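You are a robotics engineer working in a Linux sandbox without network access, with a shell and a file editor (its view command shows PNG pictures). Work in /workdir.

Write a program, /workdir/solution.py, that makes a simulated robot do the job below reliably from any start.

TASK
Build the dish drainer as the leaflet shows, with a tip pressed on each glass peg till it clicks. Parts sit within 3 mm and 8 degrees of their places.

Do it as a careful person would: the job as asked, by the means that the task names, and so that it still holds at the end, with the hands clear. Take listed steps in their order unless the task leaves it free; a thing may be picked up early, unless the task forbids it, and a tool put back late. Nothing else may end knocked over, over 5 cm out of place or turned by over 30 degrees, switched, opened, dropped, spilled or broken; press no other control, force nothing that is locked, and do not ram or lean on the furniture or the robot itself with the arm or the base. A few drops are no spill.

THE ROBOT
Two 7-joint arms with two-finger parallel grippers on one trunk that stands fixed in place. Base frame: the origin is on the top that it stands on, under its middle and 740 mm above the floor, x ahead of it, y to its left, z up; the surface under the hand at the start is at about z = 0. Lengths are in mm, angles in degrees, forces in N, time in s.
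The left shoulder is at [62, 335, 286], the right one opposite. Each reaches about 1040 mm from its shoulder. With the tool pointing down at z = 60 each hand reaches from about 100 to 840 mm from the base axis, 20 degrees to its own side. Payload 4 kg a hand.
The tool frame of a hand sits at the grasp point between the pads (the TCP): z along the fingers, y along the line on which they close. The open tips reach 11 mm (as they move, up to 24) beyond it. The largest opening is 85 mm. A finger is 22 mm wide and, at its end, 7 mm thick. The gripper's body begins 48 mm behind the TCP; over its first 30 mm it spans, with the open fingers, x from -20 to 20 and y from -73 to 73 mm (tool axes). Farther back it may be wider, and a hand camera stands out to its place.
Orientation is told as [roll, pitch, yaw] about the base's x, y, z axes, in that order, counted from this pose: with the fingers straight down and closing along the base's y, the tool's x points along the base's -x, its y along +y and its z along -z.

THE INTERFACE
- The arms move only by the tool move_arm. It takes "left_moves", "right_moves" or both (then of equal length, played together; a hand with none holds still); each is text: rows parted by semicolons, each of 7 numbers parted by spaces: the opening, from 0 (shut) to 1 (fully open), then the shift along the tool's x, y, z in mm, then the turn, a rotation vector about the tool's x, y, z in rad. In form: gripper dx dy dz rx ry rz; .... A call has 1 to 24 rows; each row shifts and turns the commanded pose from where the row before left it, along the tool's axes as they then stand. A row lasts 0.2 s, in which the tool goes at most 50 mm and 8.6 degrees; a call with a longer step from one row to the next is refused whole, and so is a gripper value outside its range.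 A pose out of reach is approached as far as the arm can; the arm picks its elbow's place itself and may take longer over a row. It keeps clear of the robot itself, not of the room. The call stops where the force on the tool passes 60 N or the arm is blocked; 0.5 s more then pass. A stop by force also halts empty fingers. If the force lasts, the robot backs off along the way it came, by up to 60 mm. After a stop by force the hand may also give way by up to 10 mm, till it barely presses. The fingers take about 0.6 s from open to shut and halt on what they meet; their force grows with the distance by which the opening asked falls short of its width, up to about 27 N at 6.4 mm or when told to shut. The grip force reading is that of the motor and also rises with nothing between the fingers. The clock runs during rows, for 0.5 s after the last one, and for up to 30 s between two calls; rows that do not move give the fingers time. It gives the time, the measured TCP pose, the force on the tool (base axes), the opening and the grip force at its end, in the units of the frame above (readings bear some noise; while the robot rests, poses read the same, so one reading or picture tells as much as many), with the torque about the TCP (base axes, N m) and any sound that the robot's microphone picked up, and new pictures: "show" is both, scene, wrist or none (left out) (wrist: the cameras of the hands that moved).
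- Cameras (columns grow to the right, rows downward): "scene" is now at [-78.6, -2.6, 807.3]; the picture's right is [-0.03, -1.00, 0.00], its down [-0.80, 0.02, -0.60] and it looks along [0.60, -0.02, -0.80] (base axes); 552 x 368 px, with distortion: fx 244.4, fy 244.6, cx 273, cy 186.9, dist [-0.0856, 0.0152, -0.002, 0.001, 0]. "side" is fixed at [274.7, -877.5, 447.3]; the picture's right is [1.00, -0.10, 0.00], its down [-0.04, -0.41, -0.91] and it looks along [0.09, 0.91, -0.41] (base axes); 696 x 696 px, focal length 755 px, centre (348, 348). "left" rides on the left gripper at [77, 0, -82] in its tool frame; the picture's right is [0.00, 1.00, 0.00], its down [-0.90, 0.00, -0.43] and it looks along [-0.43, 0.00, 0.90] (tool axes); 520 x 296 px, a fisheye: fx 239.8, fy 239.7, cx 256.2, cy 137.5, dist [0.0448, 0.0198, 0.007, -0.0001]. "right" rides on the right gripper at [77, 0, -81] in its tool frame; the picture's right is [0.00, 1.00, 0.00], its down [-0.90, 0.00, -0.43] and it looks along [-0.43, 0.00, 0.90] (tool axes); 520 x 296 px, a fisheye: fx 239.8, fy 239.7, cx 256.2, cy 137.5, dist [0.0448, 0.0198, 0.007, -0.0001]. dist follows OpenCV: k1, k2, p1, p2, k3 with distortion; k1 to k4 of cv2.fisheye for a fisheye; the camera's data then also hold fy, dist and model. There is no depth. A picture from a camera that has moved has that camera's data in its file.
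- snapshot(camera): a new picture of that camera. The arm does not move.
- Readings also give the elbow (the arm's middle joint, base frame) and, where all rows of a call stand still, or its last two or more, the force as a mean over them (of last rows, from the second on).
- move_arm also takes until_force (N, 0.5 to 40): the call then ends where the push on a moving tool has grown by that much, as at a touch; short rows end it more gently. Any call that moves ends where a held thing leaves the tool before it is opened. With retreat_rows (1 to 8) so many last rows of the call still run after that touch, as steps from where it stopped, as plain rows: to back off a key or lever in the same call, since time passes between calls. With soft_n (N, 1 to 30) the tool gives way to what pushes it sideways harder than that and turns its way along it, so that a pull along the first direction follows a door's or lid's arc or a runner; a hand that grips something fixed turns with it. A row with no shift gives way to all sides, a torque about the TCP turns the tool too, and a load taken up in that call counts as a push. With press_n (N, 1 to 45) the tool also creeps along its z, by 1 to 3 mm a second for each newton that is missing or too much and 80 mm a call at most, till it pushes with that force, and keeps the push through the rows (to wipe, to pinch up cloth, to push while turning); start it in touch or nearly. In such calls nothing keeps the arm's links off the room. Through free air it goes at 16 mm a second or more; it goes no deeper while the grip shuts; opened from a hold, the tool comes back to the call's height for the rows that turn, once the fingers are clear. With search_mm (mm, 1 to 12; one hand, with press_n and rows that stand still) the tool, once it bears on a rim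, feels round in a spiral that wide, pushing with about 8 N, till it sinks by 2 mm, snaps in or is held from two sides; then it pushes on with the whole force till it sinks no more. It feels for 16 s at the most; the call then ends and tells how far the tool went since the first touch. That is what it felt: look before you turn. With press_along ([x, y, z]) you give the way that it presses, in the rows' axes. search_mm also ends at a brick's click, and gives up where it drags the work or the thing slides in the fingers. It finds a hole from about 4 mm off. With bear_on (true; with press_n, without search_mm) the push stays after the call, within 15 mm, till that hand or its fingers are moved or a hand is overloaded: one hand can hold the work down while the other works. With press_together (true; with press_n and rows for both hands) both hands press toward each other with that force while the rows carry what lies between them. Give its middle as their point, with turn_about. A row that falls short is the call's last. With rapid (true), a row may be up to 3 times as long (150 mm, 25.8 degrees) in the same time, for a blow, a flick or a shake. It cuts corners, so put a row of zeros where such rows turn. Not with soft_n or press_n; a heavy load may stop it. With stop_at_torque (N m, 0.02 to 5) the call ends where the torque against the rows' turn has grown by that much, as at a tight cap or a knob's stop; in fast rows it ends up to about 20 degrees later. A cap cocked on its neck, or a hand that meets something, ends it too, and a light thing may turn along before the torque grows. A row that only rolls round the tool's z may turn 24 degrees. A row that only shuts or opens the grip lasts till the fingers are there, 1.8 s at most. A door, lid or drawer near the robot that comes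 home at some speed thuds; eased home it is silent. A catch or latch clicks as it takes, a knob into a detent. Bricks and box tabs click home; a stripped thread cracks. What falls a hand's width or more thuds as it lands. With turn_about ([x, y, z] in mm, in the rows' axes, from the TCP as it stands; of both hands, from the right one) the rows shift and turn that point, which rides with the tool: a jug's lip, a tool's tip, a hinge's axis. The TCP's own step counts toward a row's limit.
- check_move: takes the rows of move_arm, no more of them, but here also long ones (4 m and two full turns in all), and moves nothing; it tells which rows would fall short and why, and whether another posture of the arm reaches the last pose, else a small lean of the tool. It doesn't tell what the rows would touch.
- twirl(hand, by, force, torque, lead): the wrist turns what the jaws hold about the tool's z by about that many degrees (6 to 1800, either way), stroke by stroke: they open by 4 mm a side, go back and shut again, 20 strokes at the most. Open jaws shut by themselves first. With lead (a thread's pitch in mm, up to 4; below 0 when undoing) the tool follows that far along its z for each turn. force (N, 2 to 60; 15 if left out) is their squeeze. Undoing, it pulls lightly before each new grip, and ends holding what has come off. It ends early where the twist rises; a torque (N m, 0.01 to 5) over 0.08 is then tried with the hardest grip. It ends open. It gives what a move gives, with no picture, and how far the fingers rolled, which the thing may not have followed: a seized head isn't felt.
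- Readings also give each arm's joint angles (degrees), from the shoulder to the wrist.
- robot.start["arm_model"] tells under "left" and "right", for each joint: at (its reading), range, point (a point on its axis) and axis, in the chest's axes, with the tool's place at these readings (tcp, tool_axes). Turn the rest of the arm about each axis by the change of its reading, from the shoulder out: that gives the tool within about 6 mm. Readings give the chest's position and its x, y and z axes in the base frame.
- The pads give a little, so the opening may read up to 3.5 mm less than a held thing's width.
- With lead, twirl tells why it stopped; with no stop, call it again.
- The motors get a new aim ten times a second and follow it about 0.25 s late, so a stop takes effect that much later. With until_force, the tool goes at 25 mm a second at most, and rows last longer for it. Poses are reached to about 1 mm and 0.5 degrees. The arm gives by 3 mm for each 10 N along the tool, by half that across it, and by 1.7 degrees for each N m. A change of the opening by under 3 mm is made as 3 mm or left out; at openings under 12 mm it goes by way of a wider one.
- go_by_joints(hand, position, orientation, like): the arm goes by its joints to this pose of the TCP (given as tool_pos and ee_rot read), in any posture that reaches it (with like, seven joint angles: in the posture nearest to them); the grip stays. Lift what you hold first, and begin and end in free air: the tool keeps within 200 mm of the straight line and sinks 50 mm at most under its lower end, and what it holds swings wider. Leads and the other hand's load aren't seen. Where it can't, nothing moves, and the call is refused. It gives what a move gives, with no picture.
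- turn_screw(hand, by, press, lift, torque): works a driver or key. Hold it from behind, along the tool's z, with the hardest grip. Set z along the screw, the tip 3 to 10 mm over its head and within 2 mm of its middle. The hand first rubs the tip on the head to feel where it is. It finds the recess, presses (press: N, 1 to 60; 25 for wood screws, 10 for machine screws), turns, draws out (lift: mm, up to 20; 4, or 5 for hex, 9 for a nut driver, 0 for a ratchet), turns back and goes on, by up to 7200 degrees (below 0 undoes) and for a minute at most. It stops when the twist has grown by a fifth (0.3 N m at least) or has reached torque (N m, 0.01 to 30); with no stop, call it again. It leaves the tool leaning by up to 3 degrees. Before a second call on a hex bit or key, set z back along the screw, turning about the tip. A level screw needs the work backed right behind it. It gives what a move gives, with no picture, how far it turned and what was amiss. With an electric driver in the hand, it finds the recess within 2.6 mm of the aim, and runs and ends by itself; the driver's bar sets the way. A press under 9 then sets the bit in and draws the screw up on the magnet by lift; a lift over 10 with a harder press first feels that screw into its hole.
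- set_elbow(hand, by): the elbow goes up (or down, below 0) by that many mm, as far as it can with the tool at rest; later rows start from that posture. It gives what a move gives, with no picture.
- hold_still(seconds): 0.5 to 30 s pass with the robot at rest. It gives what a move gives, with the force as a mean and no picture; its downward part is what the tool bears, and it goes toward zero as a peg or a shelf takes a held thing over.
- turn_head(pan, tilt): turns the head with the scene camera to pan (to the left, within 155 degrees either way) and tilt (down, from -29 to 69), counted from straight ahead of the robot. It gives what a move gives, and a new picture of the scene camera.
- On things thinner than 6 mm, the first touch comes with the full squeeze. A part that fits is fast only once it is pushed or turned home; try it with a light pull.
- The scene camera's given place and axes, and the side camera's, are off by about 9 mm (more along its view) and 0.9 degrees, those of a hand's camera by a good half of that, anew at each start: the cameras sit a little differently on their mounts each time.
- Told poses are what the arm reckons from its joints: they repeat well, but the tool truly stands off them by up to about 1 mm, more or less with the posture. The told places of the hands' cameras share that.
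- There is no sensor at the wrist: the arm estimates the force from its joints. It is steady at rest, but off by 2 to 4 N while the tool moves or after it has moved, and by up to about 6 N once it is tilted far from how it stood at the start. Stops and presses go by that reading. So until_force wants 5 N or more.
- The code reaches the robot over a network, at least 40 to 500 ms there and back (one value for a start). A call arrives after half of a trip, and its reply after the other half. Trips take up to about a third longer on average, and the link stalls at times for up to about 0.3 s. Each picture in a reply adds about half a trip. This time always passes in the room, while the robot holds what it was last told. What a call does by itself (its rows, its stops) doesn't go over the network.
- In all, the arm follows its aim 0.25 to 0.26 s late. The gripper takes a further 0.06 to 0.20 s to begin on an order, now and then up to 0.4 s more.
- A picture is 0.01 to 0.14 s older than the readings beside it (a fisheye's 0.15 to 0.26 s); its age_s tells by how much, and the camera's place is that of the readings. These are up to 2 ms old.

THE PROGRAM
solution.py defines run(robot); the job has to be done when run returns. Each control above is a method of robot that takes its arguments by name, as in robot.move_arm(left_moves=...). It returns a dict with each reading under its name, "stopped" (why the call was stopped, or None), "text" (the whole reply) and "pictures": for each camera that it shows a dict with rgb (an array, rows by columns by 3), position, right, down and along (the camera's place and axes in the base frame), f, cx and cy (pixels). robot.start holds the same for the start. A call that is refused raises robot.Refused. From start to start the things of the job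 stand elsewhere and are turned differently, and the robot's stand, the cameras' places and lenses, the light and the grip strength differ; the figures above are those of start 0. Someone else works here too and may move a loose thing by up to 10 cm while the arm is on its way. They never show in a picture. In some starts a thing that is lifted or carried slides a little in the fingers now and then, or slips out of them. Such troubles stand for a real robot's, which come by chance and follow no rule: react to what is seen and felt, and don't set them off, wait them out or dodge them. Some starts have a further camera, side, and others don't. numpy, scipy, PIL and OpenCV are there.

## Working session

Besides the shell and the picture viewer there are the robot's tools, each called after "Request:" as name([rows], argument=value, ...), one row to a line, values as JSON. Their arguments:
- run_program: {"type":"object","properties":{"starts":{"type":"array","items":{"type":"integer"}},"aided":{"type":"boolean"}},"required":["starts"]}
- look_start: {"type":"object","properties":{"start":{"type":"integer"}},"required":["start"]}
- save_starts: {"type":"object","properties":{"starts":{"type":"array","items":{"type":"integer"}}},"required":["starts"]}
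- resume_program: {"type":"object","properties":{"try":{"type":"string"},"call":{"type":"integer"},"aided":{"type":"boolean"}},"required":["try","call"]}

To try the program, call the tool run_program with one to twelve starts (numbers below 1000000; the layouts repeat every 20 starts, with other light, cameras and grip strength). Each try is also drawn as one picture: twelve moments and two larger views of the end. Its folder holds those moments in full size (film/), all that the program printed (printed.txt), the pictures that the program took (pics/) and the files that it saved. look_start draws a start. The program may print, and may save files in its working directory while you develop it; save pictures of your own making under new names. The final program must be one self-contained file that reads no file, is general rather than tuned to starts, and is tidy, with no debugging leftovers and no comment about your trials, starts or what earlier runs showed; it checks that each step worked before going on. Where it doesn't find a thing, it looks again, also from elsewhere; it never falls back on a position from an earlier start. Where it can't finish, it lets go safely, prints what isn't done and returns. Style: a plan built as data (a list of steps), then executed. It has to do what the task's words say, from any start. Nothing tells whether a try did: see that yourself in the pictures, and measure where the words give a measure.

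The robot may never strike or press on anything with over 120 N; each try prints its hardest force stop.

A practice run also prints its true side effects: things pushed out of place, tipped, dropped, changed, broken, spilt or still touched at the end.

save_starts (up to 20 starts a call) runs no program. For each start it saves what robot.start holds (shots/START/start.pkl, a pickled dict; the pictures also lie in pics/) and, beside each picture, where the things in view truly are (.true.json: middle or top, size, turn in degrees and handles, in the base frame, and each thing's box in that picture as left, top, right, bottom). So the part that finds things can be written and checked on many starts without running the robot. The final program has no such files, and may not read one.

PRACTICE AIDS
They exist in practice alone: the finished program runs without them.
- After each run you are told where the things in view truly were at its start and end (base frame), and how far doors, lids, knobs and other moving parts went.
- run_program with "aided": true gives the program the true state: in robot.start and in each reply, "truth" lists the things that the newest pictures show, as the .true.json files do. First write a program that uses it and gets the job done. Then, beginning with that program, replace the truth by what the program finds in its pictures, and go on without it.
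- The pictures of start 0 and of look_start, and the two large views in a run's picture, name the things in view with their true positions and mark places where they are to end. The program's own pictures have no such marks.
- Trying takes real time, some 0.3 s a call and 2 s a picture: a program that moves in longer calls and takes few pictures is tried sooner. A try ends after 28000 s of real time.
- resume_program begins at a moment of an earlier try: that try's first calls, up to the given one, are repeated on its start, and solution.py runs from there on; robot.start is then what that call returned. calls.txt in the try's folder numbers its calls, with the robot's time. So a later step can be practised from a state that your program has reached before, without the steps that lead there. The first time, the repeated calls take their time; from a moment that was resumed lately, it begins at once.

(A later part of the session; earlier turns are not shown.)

```bash
cd /workdir; ls; wc -l src/*.py exp/*.py; cat src/a_geometry.py src/b_models.py
```

```text
ba.py
crop.py
exp
m1.pkl
m1.py
m2.py
m3.py
m4.py
meas.py
mont.py
orth.py
pg.py
pics
runs
shots
show.py
solution.py
src
start0
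tr.py
v
  194 src/a_geometry.py
  103 src/b_models.py
  188 src/c_vision.py
  210 src/d_arm.py
  159 src/e_paths.py
   15 exp/e1.py
   30 exp/e2.py
   24 exp/e3.py
   36 exp/e4.py
   46 exp/lib0.py
 1005 total
import itertools
from collections import namedtuple

import cv2
import numpy as np
from scipy.spatial.transform import Rotation

# ---------------------------------------------------------------- poses (4 x 4, mm)

X, Y, Z = np.eye(3)


def unit(v):
    v = np.asarray(v, float)
    return v / (np.linalg.norm(v, axis=-1, keepdims=True) + 1e-12)


def pose(at=(0, 0, 0), axes=np.eye(3)):
    T = np.eye(4)
    T[:3, :3], T[:3, 3] = axes, at
    return T


def shift(x=0.0, y=0.0, z=0.0):
    return pose((x, y, z))


def turn(axis, degrees):
    return pose(axes=cv2.Rodrigues(np.asarray(axis, float) * np.radians(degrees))[0])


def inverse(T):
    return pose(-T[:3, :3].T @ T[:3, 3], T[:3, :3].T)


def carry(T, points):
    return np.asarray(points, float) @ T[:3, :3].T + T[:3, 3]


def twist_of(T):
    """A pose as six numbers: its shift and its rotation vector."""
    return np.r_[T[:3, 3], Rotation.from_matrix(T[:3, :3]).as_rotvec()]


def from_twist(v):
    return pose(v[:3], cv2.Rodrigues(np.array(v[3:], float))[0])


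def gap_between(A, B):
    """Distance in mm and angle in degrees between two poses."""
    v = twist_of(inverse(A) @ B)
    return np.linalg.norm(v[:3]), np.degrees(np.linalg.norm(v[3:]))


def axes_along(z, x=X):
    """Axes with this z, and with x as near to the given one as it can be."""
    z = unit(z)
    y = np.cross(z, x)
    y = unit(y if np.linalg.norm(y) > 1e-6 else np.cross(z, Y))
    return np.column_stack([np.cross(y, z), y, z])


# ---------------------------------------------------------------- solid models

BOX, ROD, BALL, DISC = range(4)
Solid = namedtuple("Solid", "kind centre axes half colour")


def box(xs, ys, zs, colour):
    span = np.array([xs, ys, zs], float)
    return Solid(BOX, span.mean(1), np.eye(3), abs(span[:, 1] - span[:, 0]) / 2, colour)


def rod(start, end, radius, colour):
    start, end = np.array(start, float), np.array(end, float)
    half = (radius, radius, np.linalg.norm(end - start) / 2)
    return Solid(ROD, (start + end) / 2, axes_along(end - start), half, colour)


def post(x, y, zs, radius, colour):
    return rod((x, y, zs[0]), (x, y, zs[1]), radius, colour)


def ball(centre, half, colour):
    return Solid(BALL, centre, np.eye(3), half, colour)


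def mouth(centre, normal, radius, colour):
    """The dark opening of a hole, as a disc just over its face."""
    return Solid(DISC, np.add(centre, 0.03 * unit(normal)), axes_along(normal), (radius, radius, 0.01), colour)


def fence(x, y, half_x, half_y, wall, zs, colour):
    """Four walls round a rectangle, given by its outer size."""
    return ([box((x - half_x, x + half_x), (y + s * (half_y - wall), y + s * half_y), zs, colour) for s in (-1, 1)]
            + [box((x + s * (half_x - wall), x + s * half_x), (y - half_y + wall, y + half_y - wall), zs, colour)
               for s in (-1, 1)])


class Model:
    """A set of convex solids that can be moved, joined, looked at and measured against."""

    def __init__(self, kind, centre, axes, half, colour):
        self.kind, self.centre, self.axes, self.half, self.colour = kind, centre, axes, half, colour

    @classmethod
    def of(cls, solids):
        return cls(*(np.array(column) for column in zip(*solids)))

    @classmethod
    def joined(cls, models):
        return cls(*(np.concatenate(column) for column in zip(*(m.columns() for m in models))))

    def columns(self):
        return self.kind, self.centre, self.axes, self.half, self.colour

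    def only(self, chosen):
        return Model(*(column[chosen] for column in self.columns()))

    def at(self, T):
        return Model(self.kind, carry(T, self.centre), T[:3, :3] @ self.axes, self.half, self.colour)

    def cast(self, eye, rays):
        """For each ray from the eye: distance to the first solid, its index (or -1) and its normal there."""
        to = self.centre - eye
        along = rays @ to.T
        reach = (self.half ** 2).sum(1)
        i, j = np.nonzero(((to ** 2).sum(1) - along ** 2 < reach) & (along > -np.sqrt(reach)))
        o = (np.einsum("nab,na->nb", self.axes, -to) / self.half)[j]
        d = np.einsum("nab,na->nb", self.axes[j], rays[i]) / self.half[j] + 1e-12
        kind = self.kind[j][:, None]
        curved = (kind == BALL) | ((kind != BOX) & (np.arange(3) < 2))
        near = np.where(curved, -np.inf, (-np.sign(d) - o) / d)
        far = np.where(curved, np.inf, (np.sign(d) - o) / d)
        a, b, c = (d * d * curved).sum(1) + 1e-18, (o * d * curved).sum(1), (o * o * curved).sum(1) - 1
        root = np.sqrt(np.maximum(b * b - a * c, 0))
        enter = np.maximum(near.max(1), (-b - root) / a)
        hit = np.nonzero((enter < np.minimum(far.min(1), (-b + root) / a)) & (enter > 0))[0]
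        hit = hit[np.argsort(-enter[hit])]
        spot = o[hit] + d[hit] * enter[hit, None]
        flat = near[hit] >= enter[hit, None]
        facing = np.where(flat.any(1, keepdims=True), flat, curved[hit]) * spot / self.half[j[hit]]
        distance, index, normal = np.full(len(rays), np.inf), np.full(len(rays), -1), np.zeros((len(rays), 3))
        distance[i[hit]], index[i[hit]] = enter[hit], j[hit]
        normal[i[hit]] = unit(np.einsum("nab,nb->na", self.axes[j[hit]], facing))
        return distance, index, normal

    def outline(self, eye, spacing):
        """Points and tangents along the solids' edges and, as the eye sees them, their silhouettes."""
        points, tangents = [], []
        for kind, centre, axes, half in zip(self.kind, self.centre, self.axes, self.half):
            step = spacing * np.linalg.norm(centre - eye)
            seen_from = axes.T @ (eye - centre) / half
            curves = []

            def line(middle, k):
                n = max(1, int(2 * half[k] / step))
                curves.append((middle + np.outer((np.arange(n) + 0.5) * 2 / n - 1, np.eye(3)[k]),
                               np.tile(np.eye(3)[k], (n, 1))))

            def ring(middle, u, v):
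                n = 4 * max(3, int(1.6 * half[0] / step))
                angle = (np.arange(n)[:, None] + 0.5) * 2 * np.pi / n
                curves.append((middle + np.cos(angle) * u + np.sin(angle) * v, np.cos(angle) * v - np.sin(angle) * u))

            if kind == BOX:
                for k, s, t in itertools.product(range(3), (-1, 1), (-1, 1)):
                    if s * seen_from[(k + 1) % 3] > 1 or t * seen_from[(k + 2) % 3] > 1:
                        line(np.roll([0.0, s, t], k), k)
            elif kind == BALL:
                far = max(np.linalg.norm(seen_from), 1.01)
                u, v, w = axes_along(seen_from).T
                ring(w / far, *(np.sqrt(1 - 1 / far ** 2) * np.array([u, v])))
            else:
                ring(Z, X, Y)
                far = np.linalg.norm(seen_from[:2])
                if kind == ROD:
                    ring(-Z, X, Y)
                    for s in (-1, 1) if far > 1 else ():
                        angle = np.arctan2(seen_from[1], seen_from[0]) + s * np.arccos(1 / far)
                        line(np.array([np.cos(angle), np.sin(angle), 0]), 2)
            for p, t in curves:
                points.append(centre + (p * half) @ axes.T)
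                tangents.append((t * half) @ axes.T)
        return np.vstack(points), unit(np.vstack(tangents))

    def clearance(self, points):
        """Distance of each point from the nearest solid, below zero inside."""
        q = abs(np.einsum("nab,pna->pnb", self.axes, points[:, None] - self.centre))
        round_ = self.kind != BOX
        q[:, round_, 0] = np.hypot(q[:, round_, 0], q[:, round_, 1])
        q[:, round_, 1] = -1e3
        q -= self.half
        return (np.linalg.norm(np.maximum(q, 0), axis=2) + np.minimum(q.max(2), 0)).min(1)
# ---------------------------------------------------------------- the kit, the room and the hands

CREAM, MAT, SLATE, WOOD = (222, 220, 208), (116, 119, 131), (72, 72, 78), (196, 160, 110)
TEAL, DEEP_TEAL, BAMBOO, STEEL = (42, 138, 134), (22, 78, 78), (205, 155, 80), (150, 145, 140)
HOLE, SHADE, BLACK, PAD = (45, 38, 30), (95, 94, 86), (32, 31, 30), (85, 85, 88)
UNKNOWN = (np.nan,) * 3

# The kit's frame lies on the table under the tray's middle, x toward the leaflet.
MAT_TOP, TRAY_FLOOR, SOCKET_TOP, PIN_TOP, FENCE_TOP = 11.0, 21.0, 42.0, 35.0, 34.4
BOARD_X, BOARD_Y, TRAY_X, TRAY_Y = (-172, 116), (-416, 416), 108, 156
SOCKETS = [(78, 64 * k) for k in (2, 1, 0, -1, -2)]
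RAIL_XS, RAIL_Y, PIN_SPAN = (20, -80), 42, 96
POT_XY = (-30, -112)
HOOP_HOLES = [31 * (k - 2.5) for k in range(6)]
PEG_STANDS = [(77.5, -200 - 47 * k) for k in range(5)]
HOOP_STANDS = [(29.5, 212 + 34 * k) for k in range(6)]
DIVIDER_STAND = (-27.5, -345)

TRAY = Model.of(
    [box((-TRAY_X, TRAY_X), (-TRAY_Y, TRAY_Y), (MAT_TOP, TRAY_FLOOR), CREAM)]
    + fence(0, 0, TRAY_X, TRAY_Y, 3.7, (TRAY_FLOOR, 28.3), CREAM)
    + fence(*POT_XY, 48.85, 31.85, 3.2, (TRAY_FLOOR, FENCE_TOP), CREAM)
    + [post(x, y, (TRAY_FLOOR, SOCKET_TOP), 10.7, CREAM) for x, y in SOCKETS]
    + [mouth((x, y, SOCKET_TOP), Z, 6.1, SHADE) for x, y in SOCKETS]
    + [post(x, RAIL_Y + s * PIN_SPAN, (TRAY_FLOOR, PIN_TOP), 3.7, CREAM) for x in RAIL_XS for s in (-1, 1)])
BOARD = Model.of(
    [box(BOARD_X, BOARD_Y, (0, MAT_TOP - 1), WOOD),
     box(np.add(BOARD_X, (0.7, -0.7)), np.add(BOARD_Y, (0.7, -0.7)), (MAT_TOP - 1, MAT_TOP), MAT)]
    + [post(x, y, (MAT_TOP, 29), 12.6, SLATE) for x, y in PEG_STANDS]
    + [box((x - 9, x + 9), (194, 402), (MAT_TOP, 31), SLATE) for x in (-20.5, 79.5)]
    + [box(DIVIDER_STAND[0] + s * np.array([2.4, 12]), DIVIDER_STAND[1] + np.array([-25.6, 25.6]), (MAT_TOP, 31), SLATE)
       for s in (-1, 1)])
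KIT = Model.joined([TRAY, BOARD])
TABLE_X, TABLE_Y = (-430, 360), (-720, 720)
ROOM = Model.joined([
    Model.of([box(TABLE_X, TABLE_Y, (-40, 0), WOOD),
              box((365, 600), (-1500, 1500), (-40, 1500), UNKNOWN),
              box((-1500, 600), (725, 900), (-40, 1500), UNKNOWN),
              box((-50, 600), (-1500, -740), (-40, 700), UNKNOWN)]),
    Model.of([box((0, 318), (-218, 218), (-12, 0), UNKNOWN)]).at(shift(149) @ turn(Y, -54))])
TRUNK = Model.of([post(0, 0, (0, 85), 50, UNKNOWN), box((-90, 72), (-28, 28), (60, 114), UNKNOWN),
                  rod((0, 0, 100), (-130, 0, 700), 25, UNKNOWN), ball((-110, 0, 790), (70, 70, 70), UNKNOWN)])

FULL_OPENING = 85.0


def finger_end(opening):
    """How far the fingers reach beyond the TCP at this opening."""
    return 24.0 - 57.15 + np.sqrt(57.15 ** 2 - (opening / 2 - 5.3) ** 2)


def finger_model(opening):
    """The two pads as the hand's camera sees them."""
    end, y = finger_end(opening), opening / 2
    return Model.of([box((-9.7, 9.7), (s * y, s * (y + 8.2)), (end - 37, end), BLACK) for s in (-1, 1)])


def hand_mask(opening):
    """What else of the hand hides things from a camera."""
    end, y = finger_end(opening), opening / 2
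    return Model.of([box((-21, 21), (-62, 62), (-140, -52), UNKNOWN)]
                    + [box((-8, 8), (s * (y + 7), s * (y + 16)), (end - 45, end - 7), UNKNOWN) for s in (-1, 1)]
                    + [box((-21, 21), (s * max(y - 6, 4), s * (y + 42)), (-60, end - 39), UNKNOWN) for s in (-1, 1)])


def hand_balls(opening):
    """The hand as rows of x, y, z, radius in the tool's frame: the fingers, and the rest."""
    end, y = finger_end(opening), opening / 2
    finger = ([(x, y + 3.6, end - z, 3.6) for x in (-7.4, 0, 7.4) for z in (3.6, 10, 18, 26, 34)]
              + [(x, y + out, end, 0) for x in (-11, 11) for out in (0, 7.2)]
              + [(0, y + 7, end - 17, 6), (0, y + 9, end - 28, 6.5)])
    link = ([(x, y + 13, end - 47, 11) for x in (-7, 7)]
            + [(0, y + 24, end - 54, 12), (0, 21 + 0.6 * y, -58, 19), (0, 38 + 0.35 * y, -72, 19), (0, 36, -92, 22)])
    body = ([(0, 0, -68, 20), (0, 0, -105, 40), (0, 0, -140, 41), (0, 0, -180, 42), (0, 0, -220, 44), (0, 0, -260, 46),
             (88, 0, -94, 21), (60, 0, -108, 12), (-48, 0, -100, 19), (-48, 0, -124, 19)]
            + [(62, y_, -180, 23) for y_ in (-28, 0, 28)])
    mirror = (1, -1, 1, 1)
    return np.vstack([finger, np.multiply(finger, mirror)]), np.vstack([link, np.multiply(link, mirror), body])


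# ---------------------------------------------------------------- the parts, each upright with its foot at z = 0

def hoop_solids():
    solids = [rod((-31.5, 0, 92), (31.5, 0, 92), 6, TEAL)]
    for s in (-1, 1):
        bends = [(50 * s, 0, 0), (50 * s, 0, 80), (46.5 * s, 0, 88.5), (38 * s, 0, 92), (31.5 * s, 0, 92)]
        solids += [rod(a, b, 2.3, STEEL) for a, b in zip(bends, bends[1:])]
    return solids


PEG_MODEL = Model.of([post(0, 0, (0, 88.4), 5.85, BAMBOO), post(0, 0, (88.4, 97.6), 3.9, BAMBOO)])
TIP_MODEL = Model.of([post(0, 0, (0, 15), 8.4, TEAL), ball((0, 0, 15), (8.39, 8.39, 5.3), TEAL),
                      mouth((0, 0, 0), -Z, 4.2, (8, 25, 25))])
RAIL_MODEL = Model.of([box((-12.1, 12.1), (-106, 106), (0, 22), BAMBOO)]
                      + [mouth((0, y, 22), Z, 2.45, HOLE) for y in HOOP_HOLES]
                      + [mouth((0, s * PIN_SPAN, z), n, 3.9, HOLE) for s in (-1, 1) for z, n in ((22, Z), (0, -Z))])
HOOP_MODEL = Model.of(hoop_solids())
POT_MODEL = Model.of(fence(0, 0, 44.7, 27.7, 2.5, (0, 78), TEAL)
                     + [box((-42.2, 42.2), (-25.2, 25.2), (0.1, 2.5), DEEP_TEAL)]
                     + [box((s * 2.65, s * 4.75), (t * 25.2, t * 21.1), (2.5, 76), TEAL)
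                        for s in (-1, 1) for t in (-1, 1)])
DIVIDER_MODEL = Model.of([box((-5.85, 5.85), (-17.6, 17.6), (76, 94), CREAM),
                          box((-1.85, 1.85), (-24.2, 24.2), (0, 76), CREAM)])
```

```bash
cd /workdir; cat src/c_vision.py src/d_arm.py
```

```text
# ---------------------------------------------------------------- pictures and model fitting


class Frame:
    """A pose that is being estimated, with what was expected of it (spreads in mm and degrees, own axes)."""

    def __init__(self, T, mm=1.0, degrees=1.0):
        self.T, self.expected = T.copy(), T.copy()
        self.spread = np.r_[np.ones(3) * mm, np.radians(np.ones(3) * degrees)]


def chained(frames):
    T = np.eye(4)
    for frame in frames:
        T = T @ frame.T
    return T


Body = namedtuple("Body", "model chain")


class View:
    """A picture with its lens; the chain of frames leads from the base to the camera."""

    def __init__(self, picture, chain):
        self.chain = chain
        self.rgb = np.ascontiguousarray(picture["rgb"])
        self.smooth = cv2.GaussianBlur(self.rgb.astype(np.float32), (0, 0), 0.6)
        self.focal = np.array([picture["f"], picture.get("fy", picture["f"])])
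        self.middle = np.array([picture["cx"], picture["cy"]])
        self.dist = np.array(picture.get("dist", np.zeros(5)), float)
        self.fisheye = picture.get("model") == "fisheye"
        self.size = np.array(self.rgb.shape[1::-1])

    @property
    def T(self):
        return chained(self.chain)

    def bent(self, xy):
        """The lens's distortion of ideal picture coordinates."""
        r2, k = (xy ** 2).sum(-1, keepdims=True), self.dist
        if self.fisheye:
            return xy * (1 + r2 * (k[0] + r2 * (k[1] + r2 * (k[2] + r2 * k[3]))))
        r2 = np.minimum(r2, 3.0)
        return (xy * (1 + r2 * (k[0] + r2 * (k[1] + r2 * k[4])))
                + 2 * xy * (xy * k[[3, 2]]).sum(-1, keepdims=True) + r2 * k[[3, 2]])

    def pixels(self, points):
        p = carry(inverse(self.T), points)
        if self.fisheye:
            off = np.linalg.norm(p[..., :2], axis=-1, keepdims=True) + 1e-9
            xy = p[..., :2] / off * np.arctan2(off, p[..., 2:])
        else:
            xy = p[..., :2] / np.maximum(p[..., 2:], 1e-3)
        return self.bent(xy) * self.focal + self.middle

    def rays(self, pixels):
        target = (np.asarray(pixels, float) - self.middle) / self.focal
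        xy = target.copy()
        for _ in range(12):
            xy += 0.8 * (target - self.bent(xy))
        if self.fisheye:
            angle = np.linalg.norm(xy, axis=-1, keepdims=True) + 1e-9
            local = np.concatenate([xy * np.sin(angle) / angle, np.cos(angle)], -1)
        else:
            local = unit(np.concatenate([xy, np.ones_like(xy[..., :1])], -1))
        return local @ self.T[:3, :3].T

    def on_level(self, pixels, z):
        """Where the rays through these pixels meet a level plane."""
        rays, eye = self.rays(pixels), self.T[:3, 3]
        return eye + rays * (z - eye[2]) / np.minimum(rays[..., 2:], -1e-3)

    def inside(self, pixels, margin=3):
        return ((pixels >= margin) & (pixels <= self.size - 1 - margin)).all(-1)

    def colours(self, pixels):
        flat = pixels.reshape(-1, 2).astype(np.float32)
        flat = np.pad(flat, ((0, 256 - len(flat) % 256), (0, 0))).reshape(-1, 256, 2)
        found = cv2.remap(self.smooth, flat, None, cv2.INTER_CUBIC, borderMode=cv2.BORDER_REPLICATE)
        return found.reshape(-1, 3)[:pixels.size // 2].reshape(*pixels.shape[:-1], 3)


def placed(bodies):
    return Model.joined([body.model.at(chained(body.chain)) for body in bodies])


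def expected_colours(scene, eye, rays):
    _, index, normal = scene.cast(eye, rays)
    colour = np.where(index[:, None] < 0, np.nan, scene.colour[index])
    return colour * (0.68 + 0.32 * normal[:, 2:].clip(0, 1))


class Edges:
    """The edges that a body should show in a view, each with the change of colour across it."""

    def __init__(self, view, body, scene, spacing=3.0):
        self.view, self.body = view, body
        T, eye = chained(body.chain), view.T[:3, 3]
        points, tangents = body.model.at(T).outline(eye, spacing / view.focal[0])
        pixels = view.pixels(points)
        keep = view.inside(pixels)
        points, tangents, pixels = points[keep], tangents[keep], pixels[keep]
        keep = scene.cast(eye, unit(points - eye))[0] > np.linalg.norm(points - eye, axis=1) - 0.5
        points, tangents, pixels = points[keep], tangents[keep], pixels[keep]
        normals = unit(view.pixels(points + 0.1 * tangents) - pixels)[:, ::-1] * (1, -1)
        sides = view.rays(np.vstack([pixels + d * normals for d in (-1.8, -0.4, 0.4, 1.8)]))
        colours = expected_colours(scene, eye, sides).reshape(4, -1, 3)
        step, wide_step = colours[2] - colours[1], colours[3] - colours[0]
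        keep = (np.linalg.norm(step, axis=1) > 28) & ((unit(step) * wide_step).sum(1) > 22)
        self.local = carry(inverse(T), points[keep])
        self.normals, self.change = normals[keep], unit(step[keep])
        self.found, self.weight = pixels[keep], np.zeros(keep.sum())

    def points(self):
        return carry(chained(self.body.chain), self.local)

    def search(self, reach):
        """Finds each edge in the picture, within so many pixels of its expected place."""
        pixels = self.view.pixels(self.points())
        offsets = np.arange(-reach - 1, reach + 1.01, 0.5)
        profile = self.view.colours(pixels[:, None] + offsets[:, None] * self.normals[:, None])
        slope = profile[:, 2:] - profile[:, :-2]
        fitting = np.einsum("nkc,nc->nk", slope, self.change)
        fitting *= fitting > 0.45 * np.linalg.norm(slope, axis=2)
        before, middle, after = fitting[:, :-2], fitting[:, 1:-1], fitting[:, 2:]
        offsets = offsets[2:-2]
        peaks = middle * ((middle >= before) & (middle > after))
        k = (np.sqrt(peaks) * np.exp(-0.5 * (offsets / reach) ** 2)).argmax(1)
        row = np.arange(len(k))
        bend = before[row, k] - 2 * middle[row, k] + after[row, k] - 1e-6
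        fine = (0.25 * (before[row, k] - after[row, k]) / bend).clip(-0.25, 0.25)
        self.found = pixels + (offsets[k] + fine)[:, None] * self.normals
        self.weight = ((peaks[row, k] - 2.5) / 12).clip(0, 1)

    def errors(self):
        return ((self.view.pixels(self.points()) - self.found) * self.normals).sum(1)

    def slopes(self, free):
        """How each error changes with each free frame's six numbers."""
        points = self.points()
        moved = self.view.pixels(points[:, None] + 0.01 * np.eye(3)) - self.view.pixels(points)[:, None]
        by_point = np.einsum("nkp,np->nk", moved, self.normals) / 0.01
        result = np.zeros((len(points), len(free), 6))
        for chain, sign in ((self.body.chain, 1), (self.view.chain, -1)):
            for depth, frame in enumerate(chain):
                if frame in free:
                    T = chained(chain[:depth + 1])
                    result[:, free.index(frame)] += sign * np.hstack(
                        [by_point @ T[:3, :3], np.cross(points - T[:3, 3], by_point) @ T[:3, :3]])
        return result.reshape(len(points), 6 * len(free))

    def confirmed(self, within=1.0):
        return (self.weight > 0.15) & (abs(self.errors()) < within)


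Sight = namedtuple("Sight", "view bodies others")
EDGE_NOISE = 0.7


def fit(sights, free, reaches=(6, 3, 2), spacing=3.0):
    """Moves the free frames till the bodies' edges lie on those in the pictures. Returns the edges."""
    precision = np.concatenate([1 / frame.spread ** 2 for frame in free])
    for reach in reaches:
        groups = []
        for sight in sights:
            scene = placed(sight.bodies + sight.others)
            groups += [Edges(sight.view, body, scene, spacing) for body in sight.bodies]
        for edges in groups:
            edges.search(reach)
        slopes = np.vstack([edges.slopes(free) for edges in groups])
        errors = np.concatenate([edges.errors() for edges in groups])
        weight = np.concatenate([edges.weight for edges in groups]) / EDGE_NOISE ** 2
        strayed = np.concatenate([twist_of(inverse(frame.expected) @ frame.T) for frame in free])
        step = np.zeros(len(precision))
        for scale in np.geomspace(reach / 2, max(0.45, reach / 6), 6):
            trust = weight / (1 + ((errors + slopes @ step) / scale) ** 2)
            step = -np.linalg.solve(slopes.T @ (slopes * trust[:, None]) + np.diag(precision),
                                    slopes.T @ (trust * errors) + precision * strayed)
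        for frame, twist in zip(free, step.reshape(-1, 6)):
            frame.T = frame.T @ from_twist(twist)
    return groups


def agreement(groups, within=1.0):
    """The share of the expected edges that the pictures confirm."""
    confirmed = np.concatenate([edges.confirmed(within) for edges in groups])
    return confirmed.sum() / max(len(confirmed), 12)
# ---------------------------------------------------------------- the arms

HAND_DOWN = pose(axes=np.diag([-1.0, 1, -1]))
ENDLESS = np.array([True, False, True, False, True, False, True])


def ball_gap(balls, solids):
    """The least room between balls (x, y, z, radius) and a model."""
    low, high = balls[:, :3].min(0), balls[:, :3].max(0)
    size = np.einsum("nab,nb->na", abs(solids.axes), solids.half) + 110
    near = solids.only(((solids.centre + size > low) & (solids.centre - size < high)).all(1))
    return (near.clearance(balls[:, :3]) - balls[:, 3]).min() if len(near.kind) else 60.0


def balls_at(T, balls):
    return np.column_stack([carry(T, balls[:, :3]), balls[:, 3]])


class Kinematics:
    """One arm's joints (radians), for choosing postures and foreseeing joint moves."""

    def __init__(self, told, chest):
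        self.points = carry(chest, told["point"])
        self.axes = unit(np.array(told["axis"]) @ chest[:3, :3].T)
        self.zero = np.radians(told["at"])
        self.limits = np.radians(told["range"])
        x, _, z = np.array(told["tool_axes"], float)
        self.tool = chest @ pose(told["tcp"], axes_along(z, x))
        self.foot = self.points[0] * (1, 1, 0)
        self.sense = np.sign(self.axes[0, 2])

    def forward(self, joints):
        """For each posture: the joints' points and axes, and the tool's pose."""
        n = len(joints)
        turns = Rotation.from_rotvec(((joints - self.zero)[..., None] * self.axes).reshape(-1, 3))
        turns = turns.as_matrix().reshape(n, 7, 3, 3)
        R, p = np.tile(np.eye(3), (n, 1, 1)), np.zeros((n, 3))
        points, axes = np.empty((n, 7, 3)), np.empty((n, 7, 3))
        for k in range(7):
            points[:, k], axes[:, k] = R @ self.points[k] + p, R @ self.axes[k]
            R = R @ turns[:, k]
            p = points[:, k] - R @ self.points[k]
        tools = np.tile(np.eye(4), (n, 1, 1))
        tools[:, :3, :3], tools[:, :3, 3] = R @ self.tool[:3, :3], R @ self.tool[:3, 3] + p
        return points, axes, tools

    def strain(self, joints):
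        """How awkward each posture is, and the slope of that."""
        half = (self.limits[:, 1] - self.limits[:, 0]) / 2
        used = ((joints - self.limits.mean(1)) / half).clip(-1.05, 1.05)
        sideways = np.array([0, 0, 0.25, 0, 0.04, 0, 0.02])
        return (used ** 10 + sideways * joints ** 2).sum(1), 10 * used ** 9 / half + 2 * sideways * joints

    def solve(self, targets, seeds, ease=0.0, rounds=24):
        """The postures near the seeds that reach the targets, and which of them do so inside the limits."""
        joints = np.array(seeds, float)
        for k in range(rounds):
            points, axes, tools = self.forward(joints)
            miss = np.hstack([(targets[:, :3, 3] - tools[:, :3, 3]) / 400,
                              Rotation.from_matrix(targets[:, :3, :3] @ tools[:, :3, :3].swapaxes(1, 2)).as_rotvec()])
            J = np.concatenate([np.cross(axes, tools[:, None, :3, 3] - points) / 400, axes], 2).swapaxes(1, 2)
            wish = (-ease * self.strain(joints)[1]).clip(-0.3, 0.3) * (k < rounds - 5)
            rest = miss[..., None] - J @ wish[..., None]
            step = wish + (J.swapaxes(1, 2) @ np.linalg.solve(J @ J.swapaxes(1, 2) + 0.002 * np.eye(6), rest))[..., 0]
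            joints += step / np.maximum(1, abs(step).max(1, keepdims=True) / 0.5)
            if ease:
                joints = np.where(ENDLESS, (joints + np.pi) % (2 * np.pi) - np.pi, joints)
        margin = np.radians([10, 6, 10, 4, 10, 5, 10])
        inside = ((joints > self.limits[:, 0] + margin) & (joints < self.limits[:, 1] - margin)).all(1)
        return joints, inside & (np.linalg.norm(miss, axis=1) < 0.004) & (joints[:, 3] > np.radians(18))

    def seeds(self, target):
        wrist = carry(target, (0, 0, -310)) - self.foot
        bearing = self.sense * np.arctan2(wrist[1], wrist[0])
        return [[bearing + 0.6 * elbow, 0.5, elbow, 1.6, -0.4 * elbow, 1.1, roll]
                for elbow in (-0.9, 0, 0.9) for roll in (-1.6, 1.6)]

    def link_balls(self, points):
        """The upper arm and the forearm as balls."""
        along = np.vstack([np.linspace(points[1], points[3], 8)[2:], np.linspace(points[3], points[5], 7)[1:]])
        return np.column_stack([along, np.full(len(along), 56.0)])

    def column(self):
        return Model.of([rod(self.foot, self.foot + 170 * Z, 47, UNKNOWN),
                         rod(self.foot + 170 * Z, self.foot + 335 * Z, 60, UNKNOWN)])


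class Slipped(Exception):
    """The thing in hand has left the fingers."""


class Setback(Exception):
    """An action did not go as planned."""


class Arm:
    """One arm's readings and plain moves. Poses are true ones: told ones, set right by what the camera saw."""

    def __init__(self, rig, name):
        self.rig, self.name = rig, name
        start = rig.reading
        chest = pose(start["chest position"], Rotation.from_matrix(np.transpose(start["chest axes"])).as_matrix())
        self.kin = Kinematics(start["arm_model"][name], chest)
        self.asked = min(self.opening, FULL_OPENING)
        self.error = np.eye(4)
        self.mount = None
        self.load = None

    def read(self, what):
        return self.rig.reading[f"{self.name}_{what}"]

    @property
    def told(self):
        turned = Rotation.from_euler("xyz", self.read("ee_rot"), degrees=True).as_matrix()
        return pose(self.read("tool_pos"), turned) @ HAND_DOWN

    @property
    def T(self):
        return self.error @ self.told

    @property
    def joints(self):
        return np.radians(self.read("joint angles"))

    @property
    def opening(self):
        return self.read("gripper_width")

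    def row(self, twist=np.zeros(6)):
        return " ".join(f"{value:.5f}" for value in (self.asked / FULL_OPENING, *twist))

    def play(self, rows, **options):
        self.rig.call("move_arm", **{f"{self.name}_moves": "; ".join(rows)}, **options)
        return self.rig.reading["stopped"]

    def rows_between(self, start, end, step):
        distance, angle = gap_between(start, end)
        n = int(max(distance / step, angle / 7) + 1)
        spin = twist_of(inverse(start) @ end)[3:] / n
        rows, axes = [], start[:3, :3]
        for _ in range(n):
            rows.append(self.row(np.r_[axes.T @ (end - start)[:3, 3] / n, spin]))
            axes = axes @ cv2.Rodrigues(spin)[0]
        return rows

    def glide(self, *poses, step=40.0, rest=0, **options):
        """Straight through the poses. Returns why the move was stopped, if it was."""
        rows = [row for a, b in zip((self.T, *poses), poses) for row in self.rows_between(a, b, step)]
        rows += [self.row()] * rest
        for k in range(0, len(rows), 24):
            stopped = self.play(rows[k:k + 24], **options)
            if stopped:
                return stopped
        return None

    def grip(self, opening):
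        self.asked = float(np.clip(opening, 0, FULL_OPENING))
        self.play([self.row()] * 2)

    def swing(self, joints, T):
        """By the joints to this pose, in this posture."""
        told = inverse(self.error) @ T @ HAND_DOWN
        self.rig.call("go_by_joints", hand=self.name, position=told[:3, 3].tolist(), like=np.degrees(joints).tolist(),
                      orientation=Rotation.from_matrix(told[:3, :3]).as_euler("xyz", degrees=True).tolist())
        return self.rig.reading["stopped"]

    def look(self):
        """A view from the hand's camera; its chain is the tool's frame and the camera's mount."""
        self.play([self.row()] * 2, show="wrist")
        pictures = self.rig.reading["pictures"]
        picture = pictures.get(self.name) or self.rig.robot.snapshot(camera=self.name)["pictures"][self.name]
        if self.mount is None:
            self.mount = Frame(inverse(self.told) @ camera_pose(picture), (4, 4, 8), 0.6)
        view = View(picture, [Frame(self.told, 0.7, 0.12), self.mount])
        view.chain[0].T, view.arm, view.opening = self.T, self, self.opening
        return view

    def adopt(self, view):
        """Takes over where the newest view shows the tool to be."""
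        self.error = view.chain[0].T @ inverse(view.chain[0].expected)

    def balls(self):
        points, _, _ = self.kin.forward(self.joints[None])
        return np.vstack([self.kin.link_balls(points[0]), balls_at(self.T, np.vstack(hand_balls(self.opening)))])


def camera_pose(picture):
    return pose(picture["position"], axes_along(picture["along"], picture["right"]))


class Rig:
    """The robot and its newest readings."""

    def __init__(self, robot):
        self.robot, self.reading = robot, robot.start
        self.arms = [Arm(self, "left"), Arm(self, "right")]

    def call(self, control, **arguments):
        try:
            self.reading = getattr(self.robot, control)(**arguments)
        except self.robot.Refused as refusal:
            raise Setback(f"{control} was refused: {refusal}") from None

    def other(self, arm):
        return self.arms[arm is self.arms[0]]

    def head_view(self, pan, tilt):
        self.call("turn_head", pan=pan, tilt=tilt)
        picture = self.reading["pictures"]["scene"]
        return View(picture, [Frame(camera_pose(picture), 10, 1)])
```

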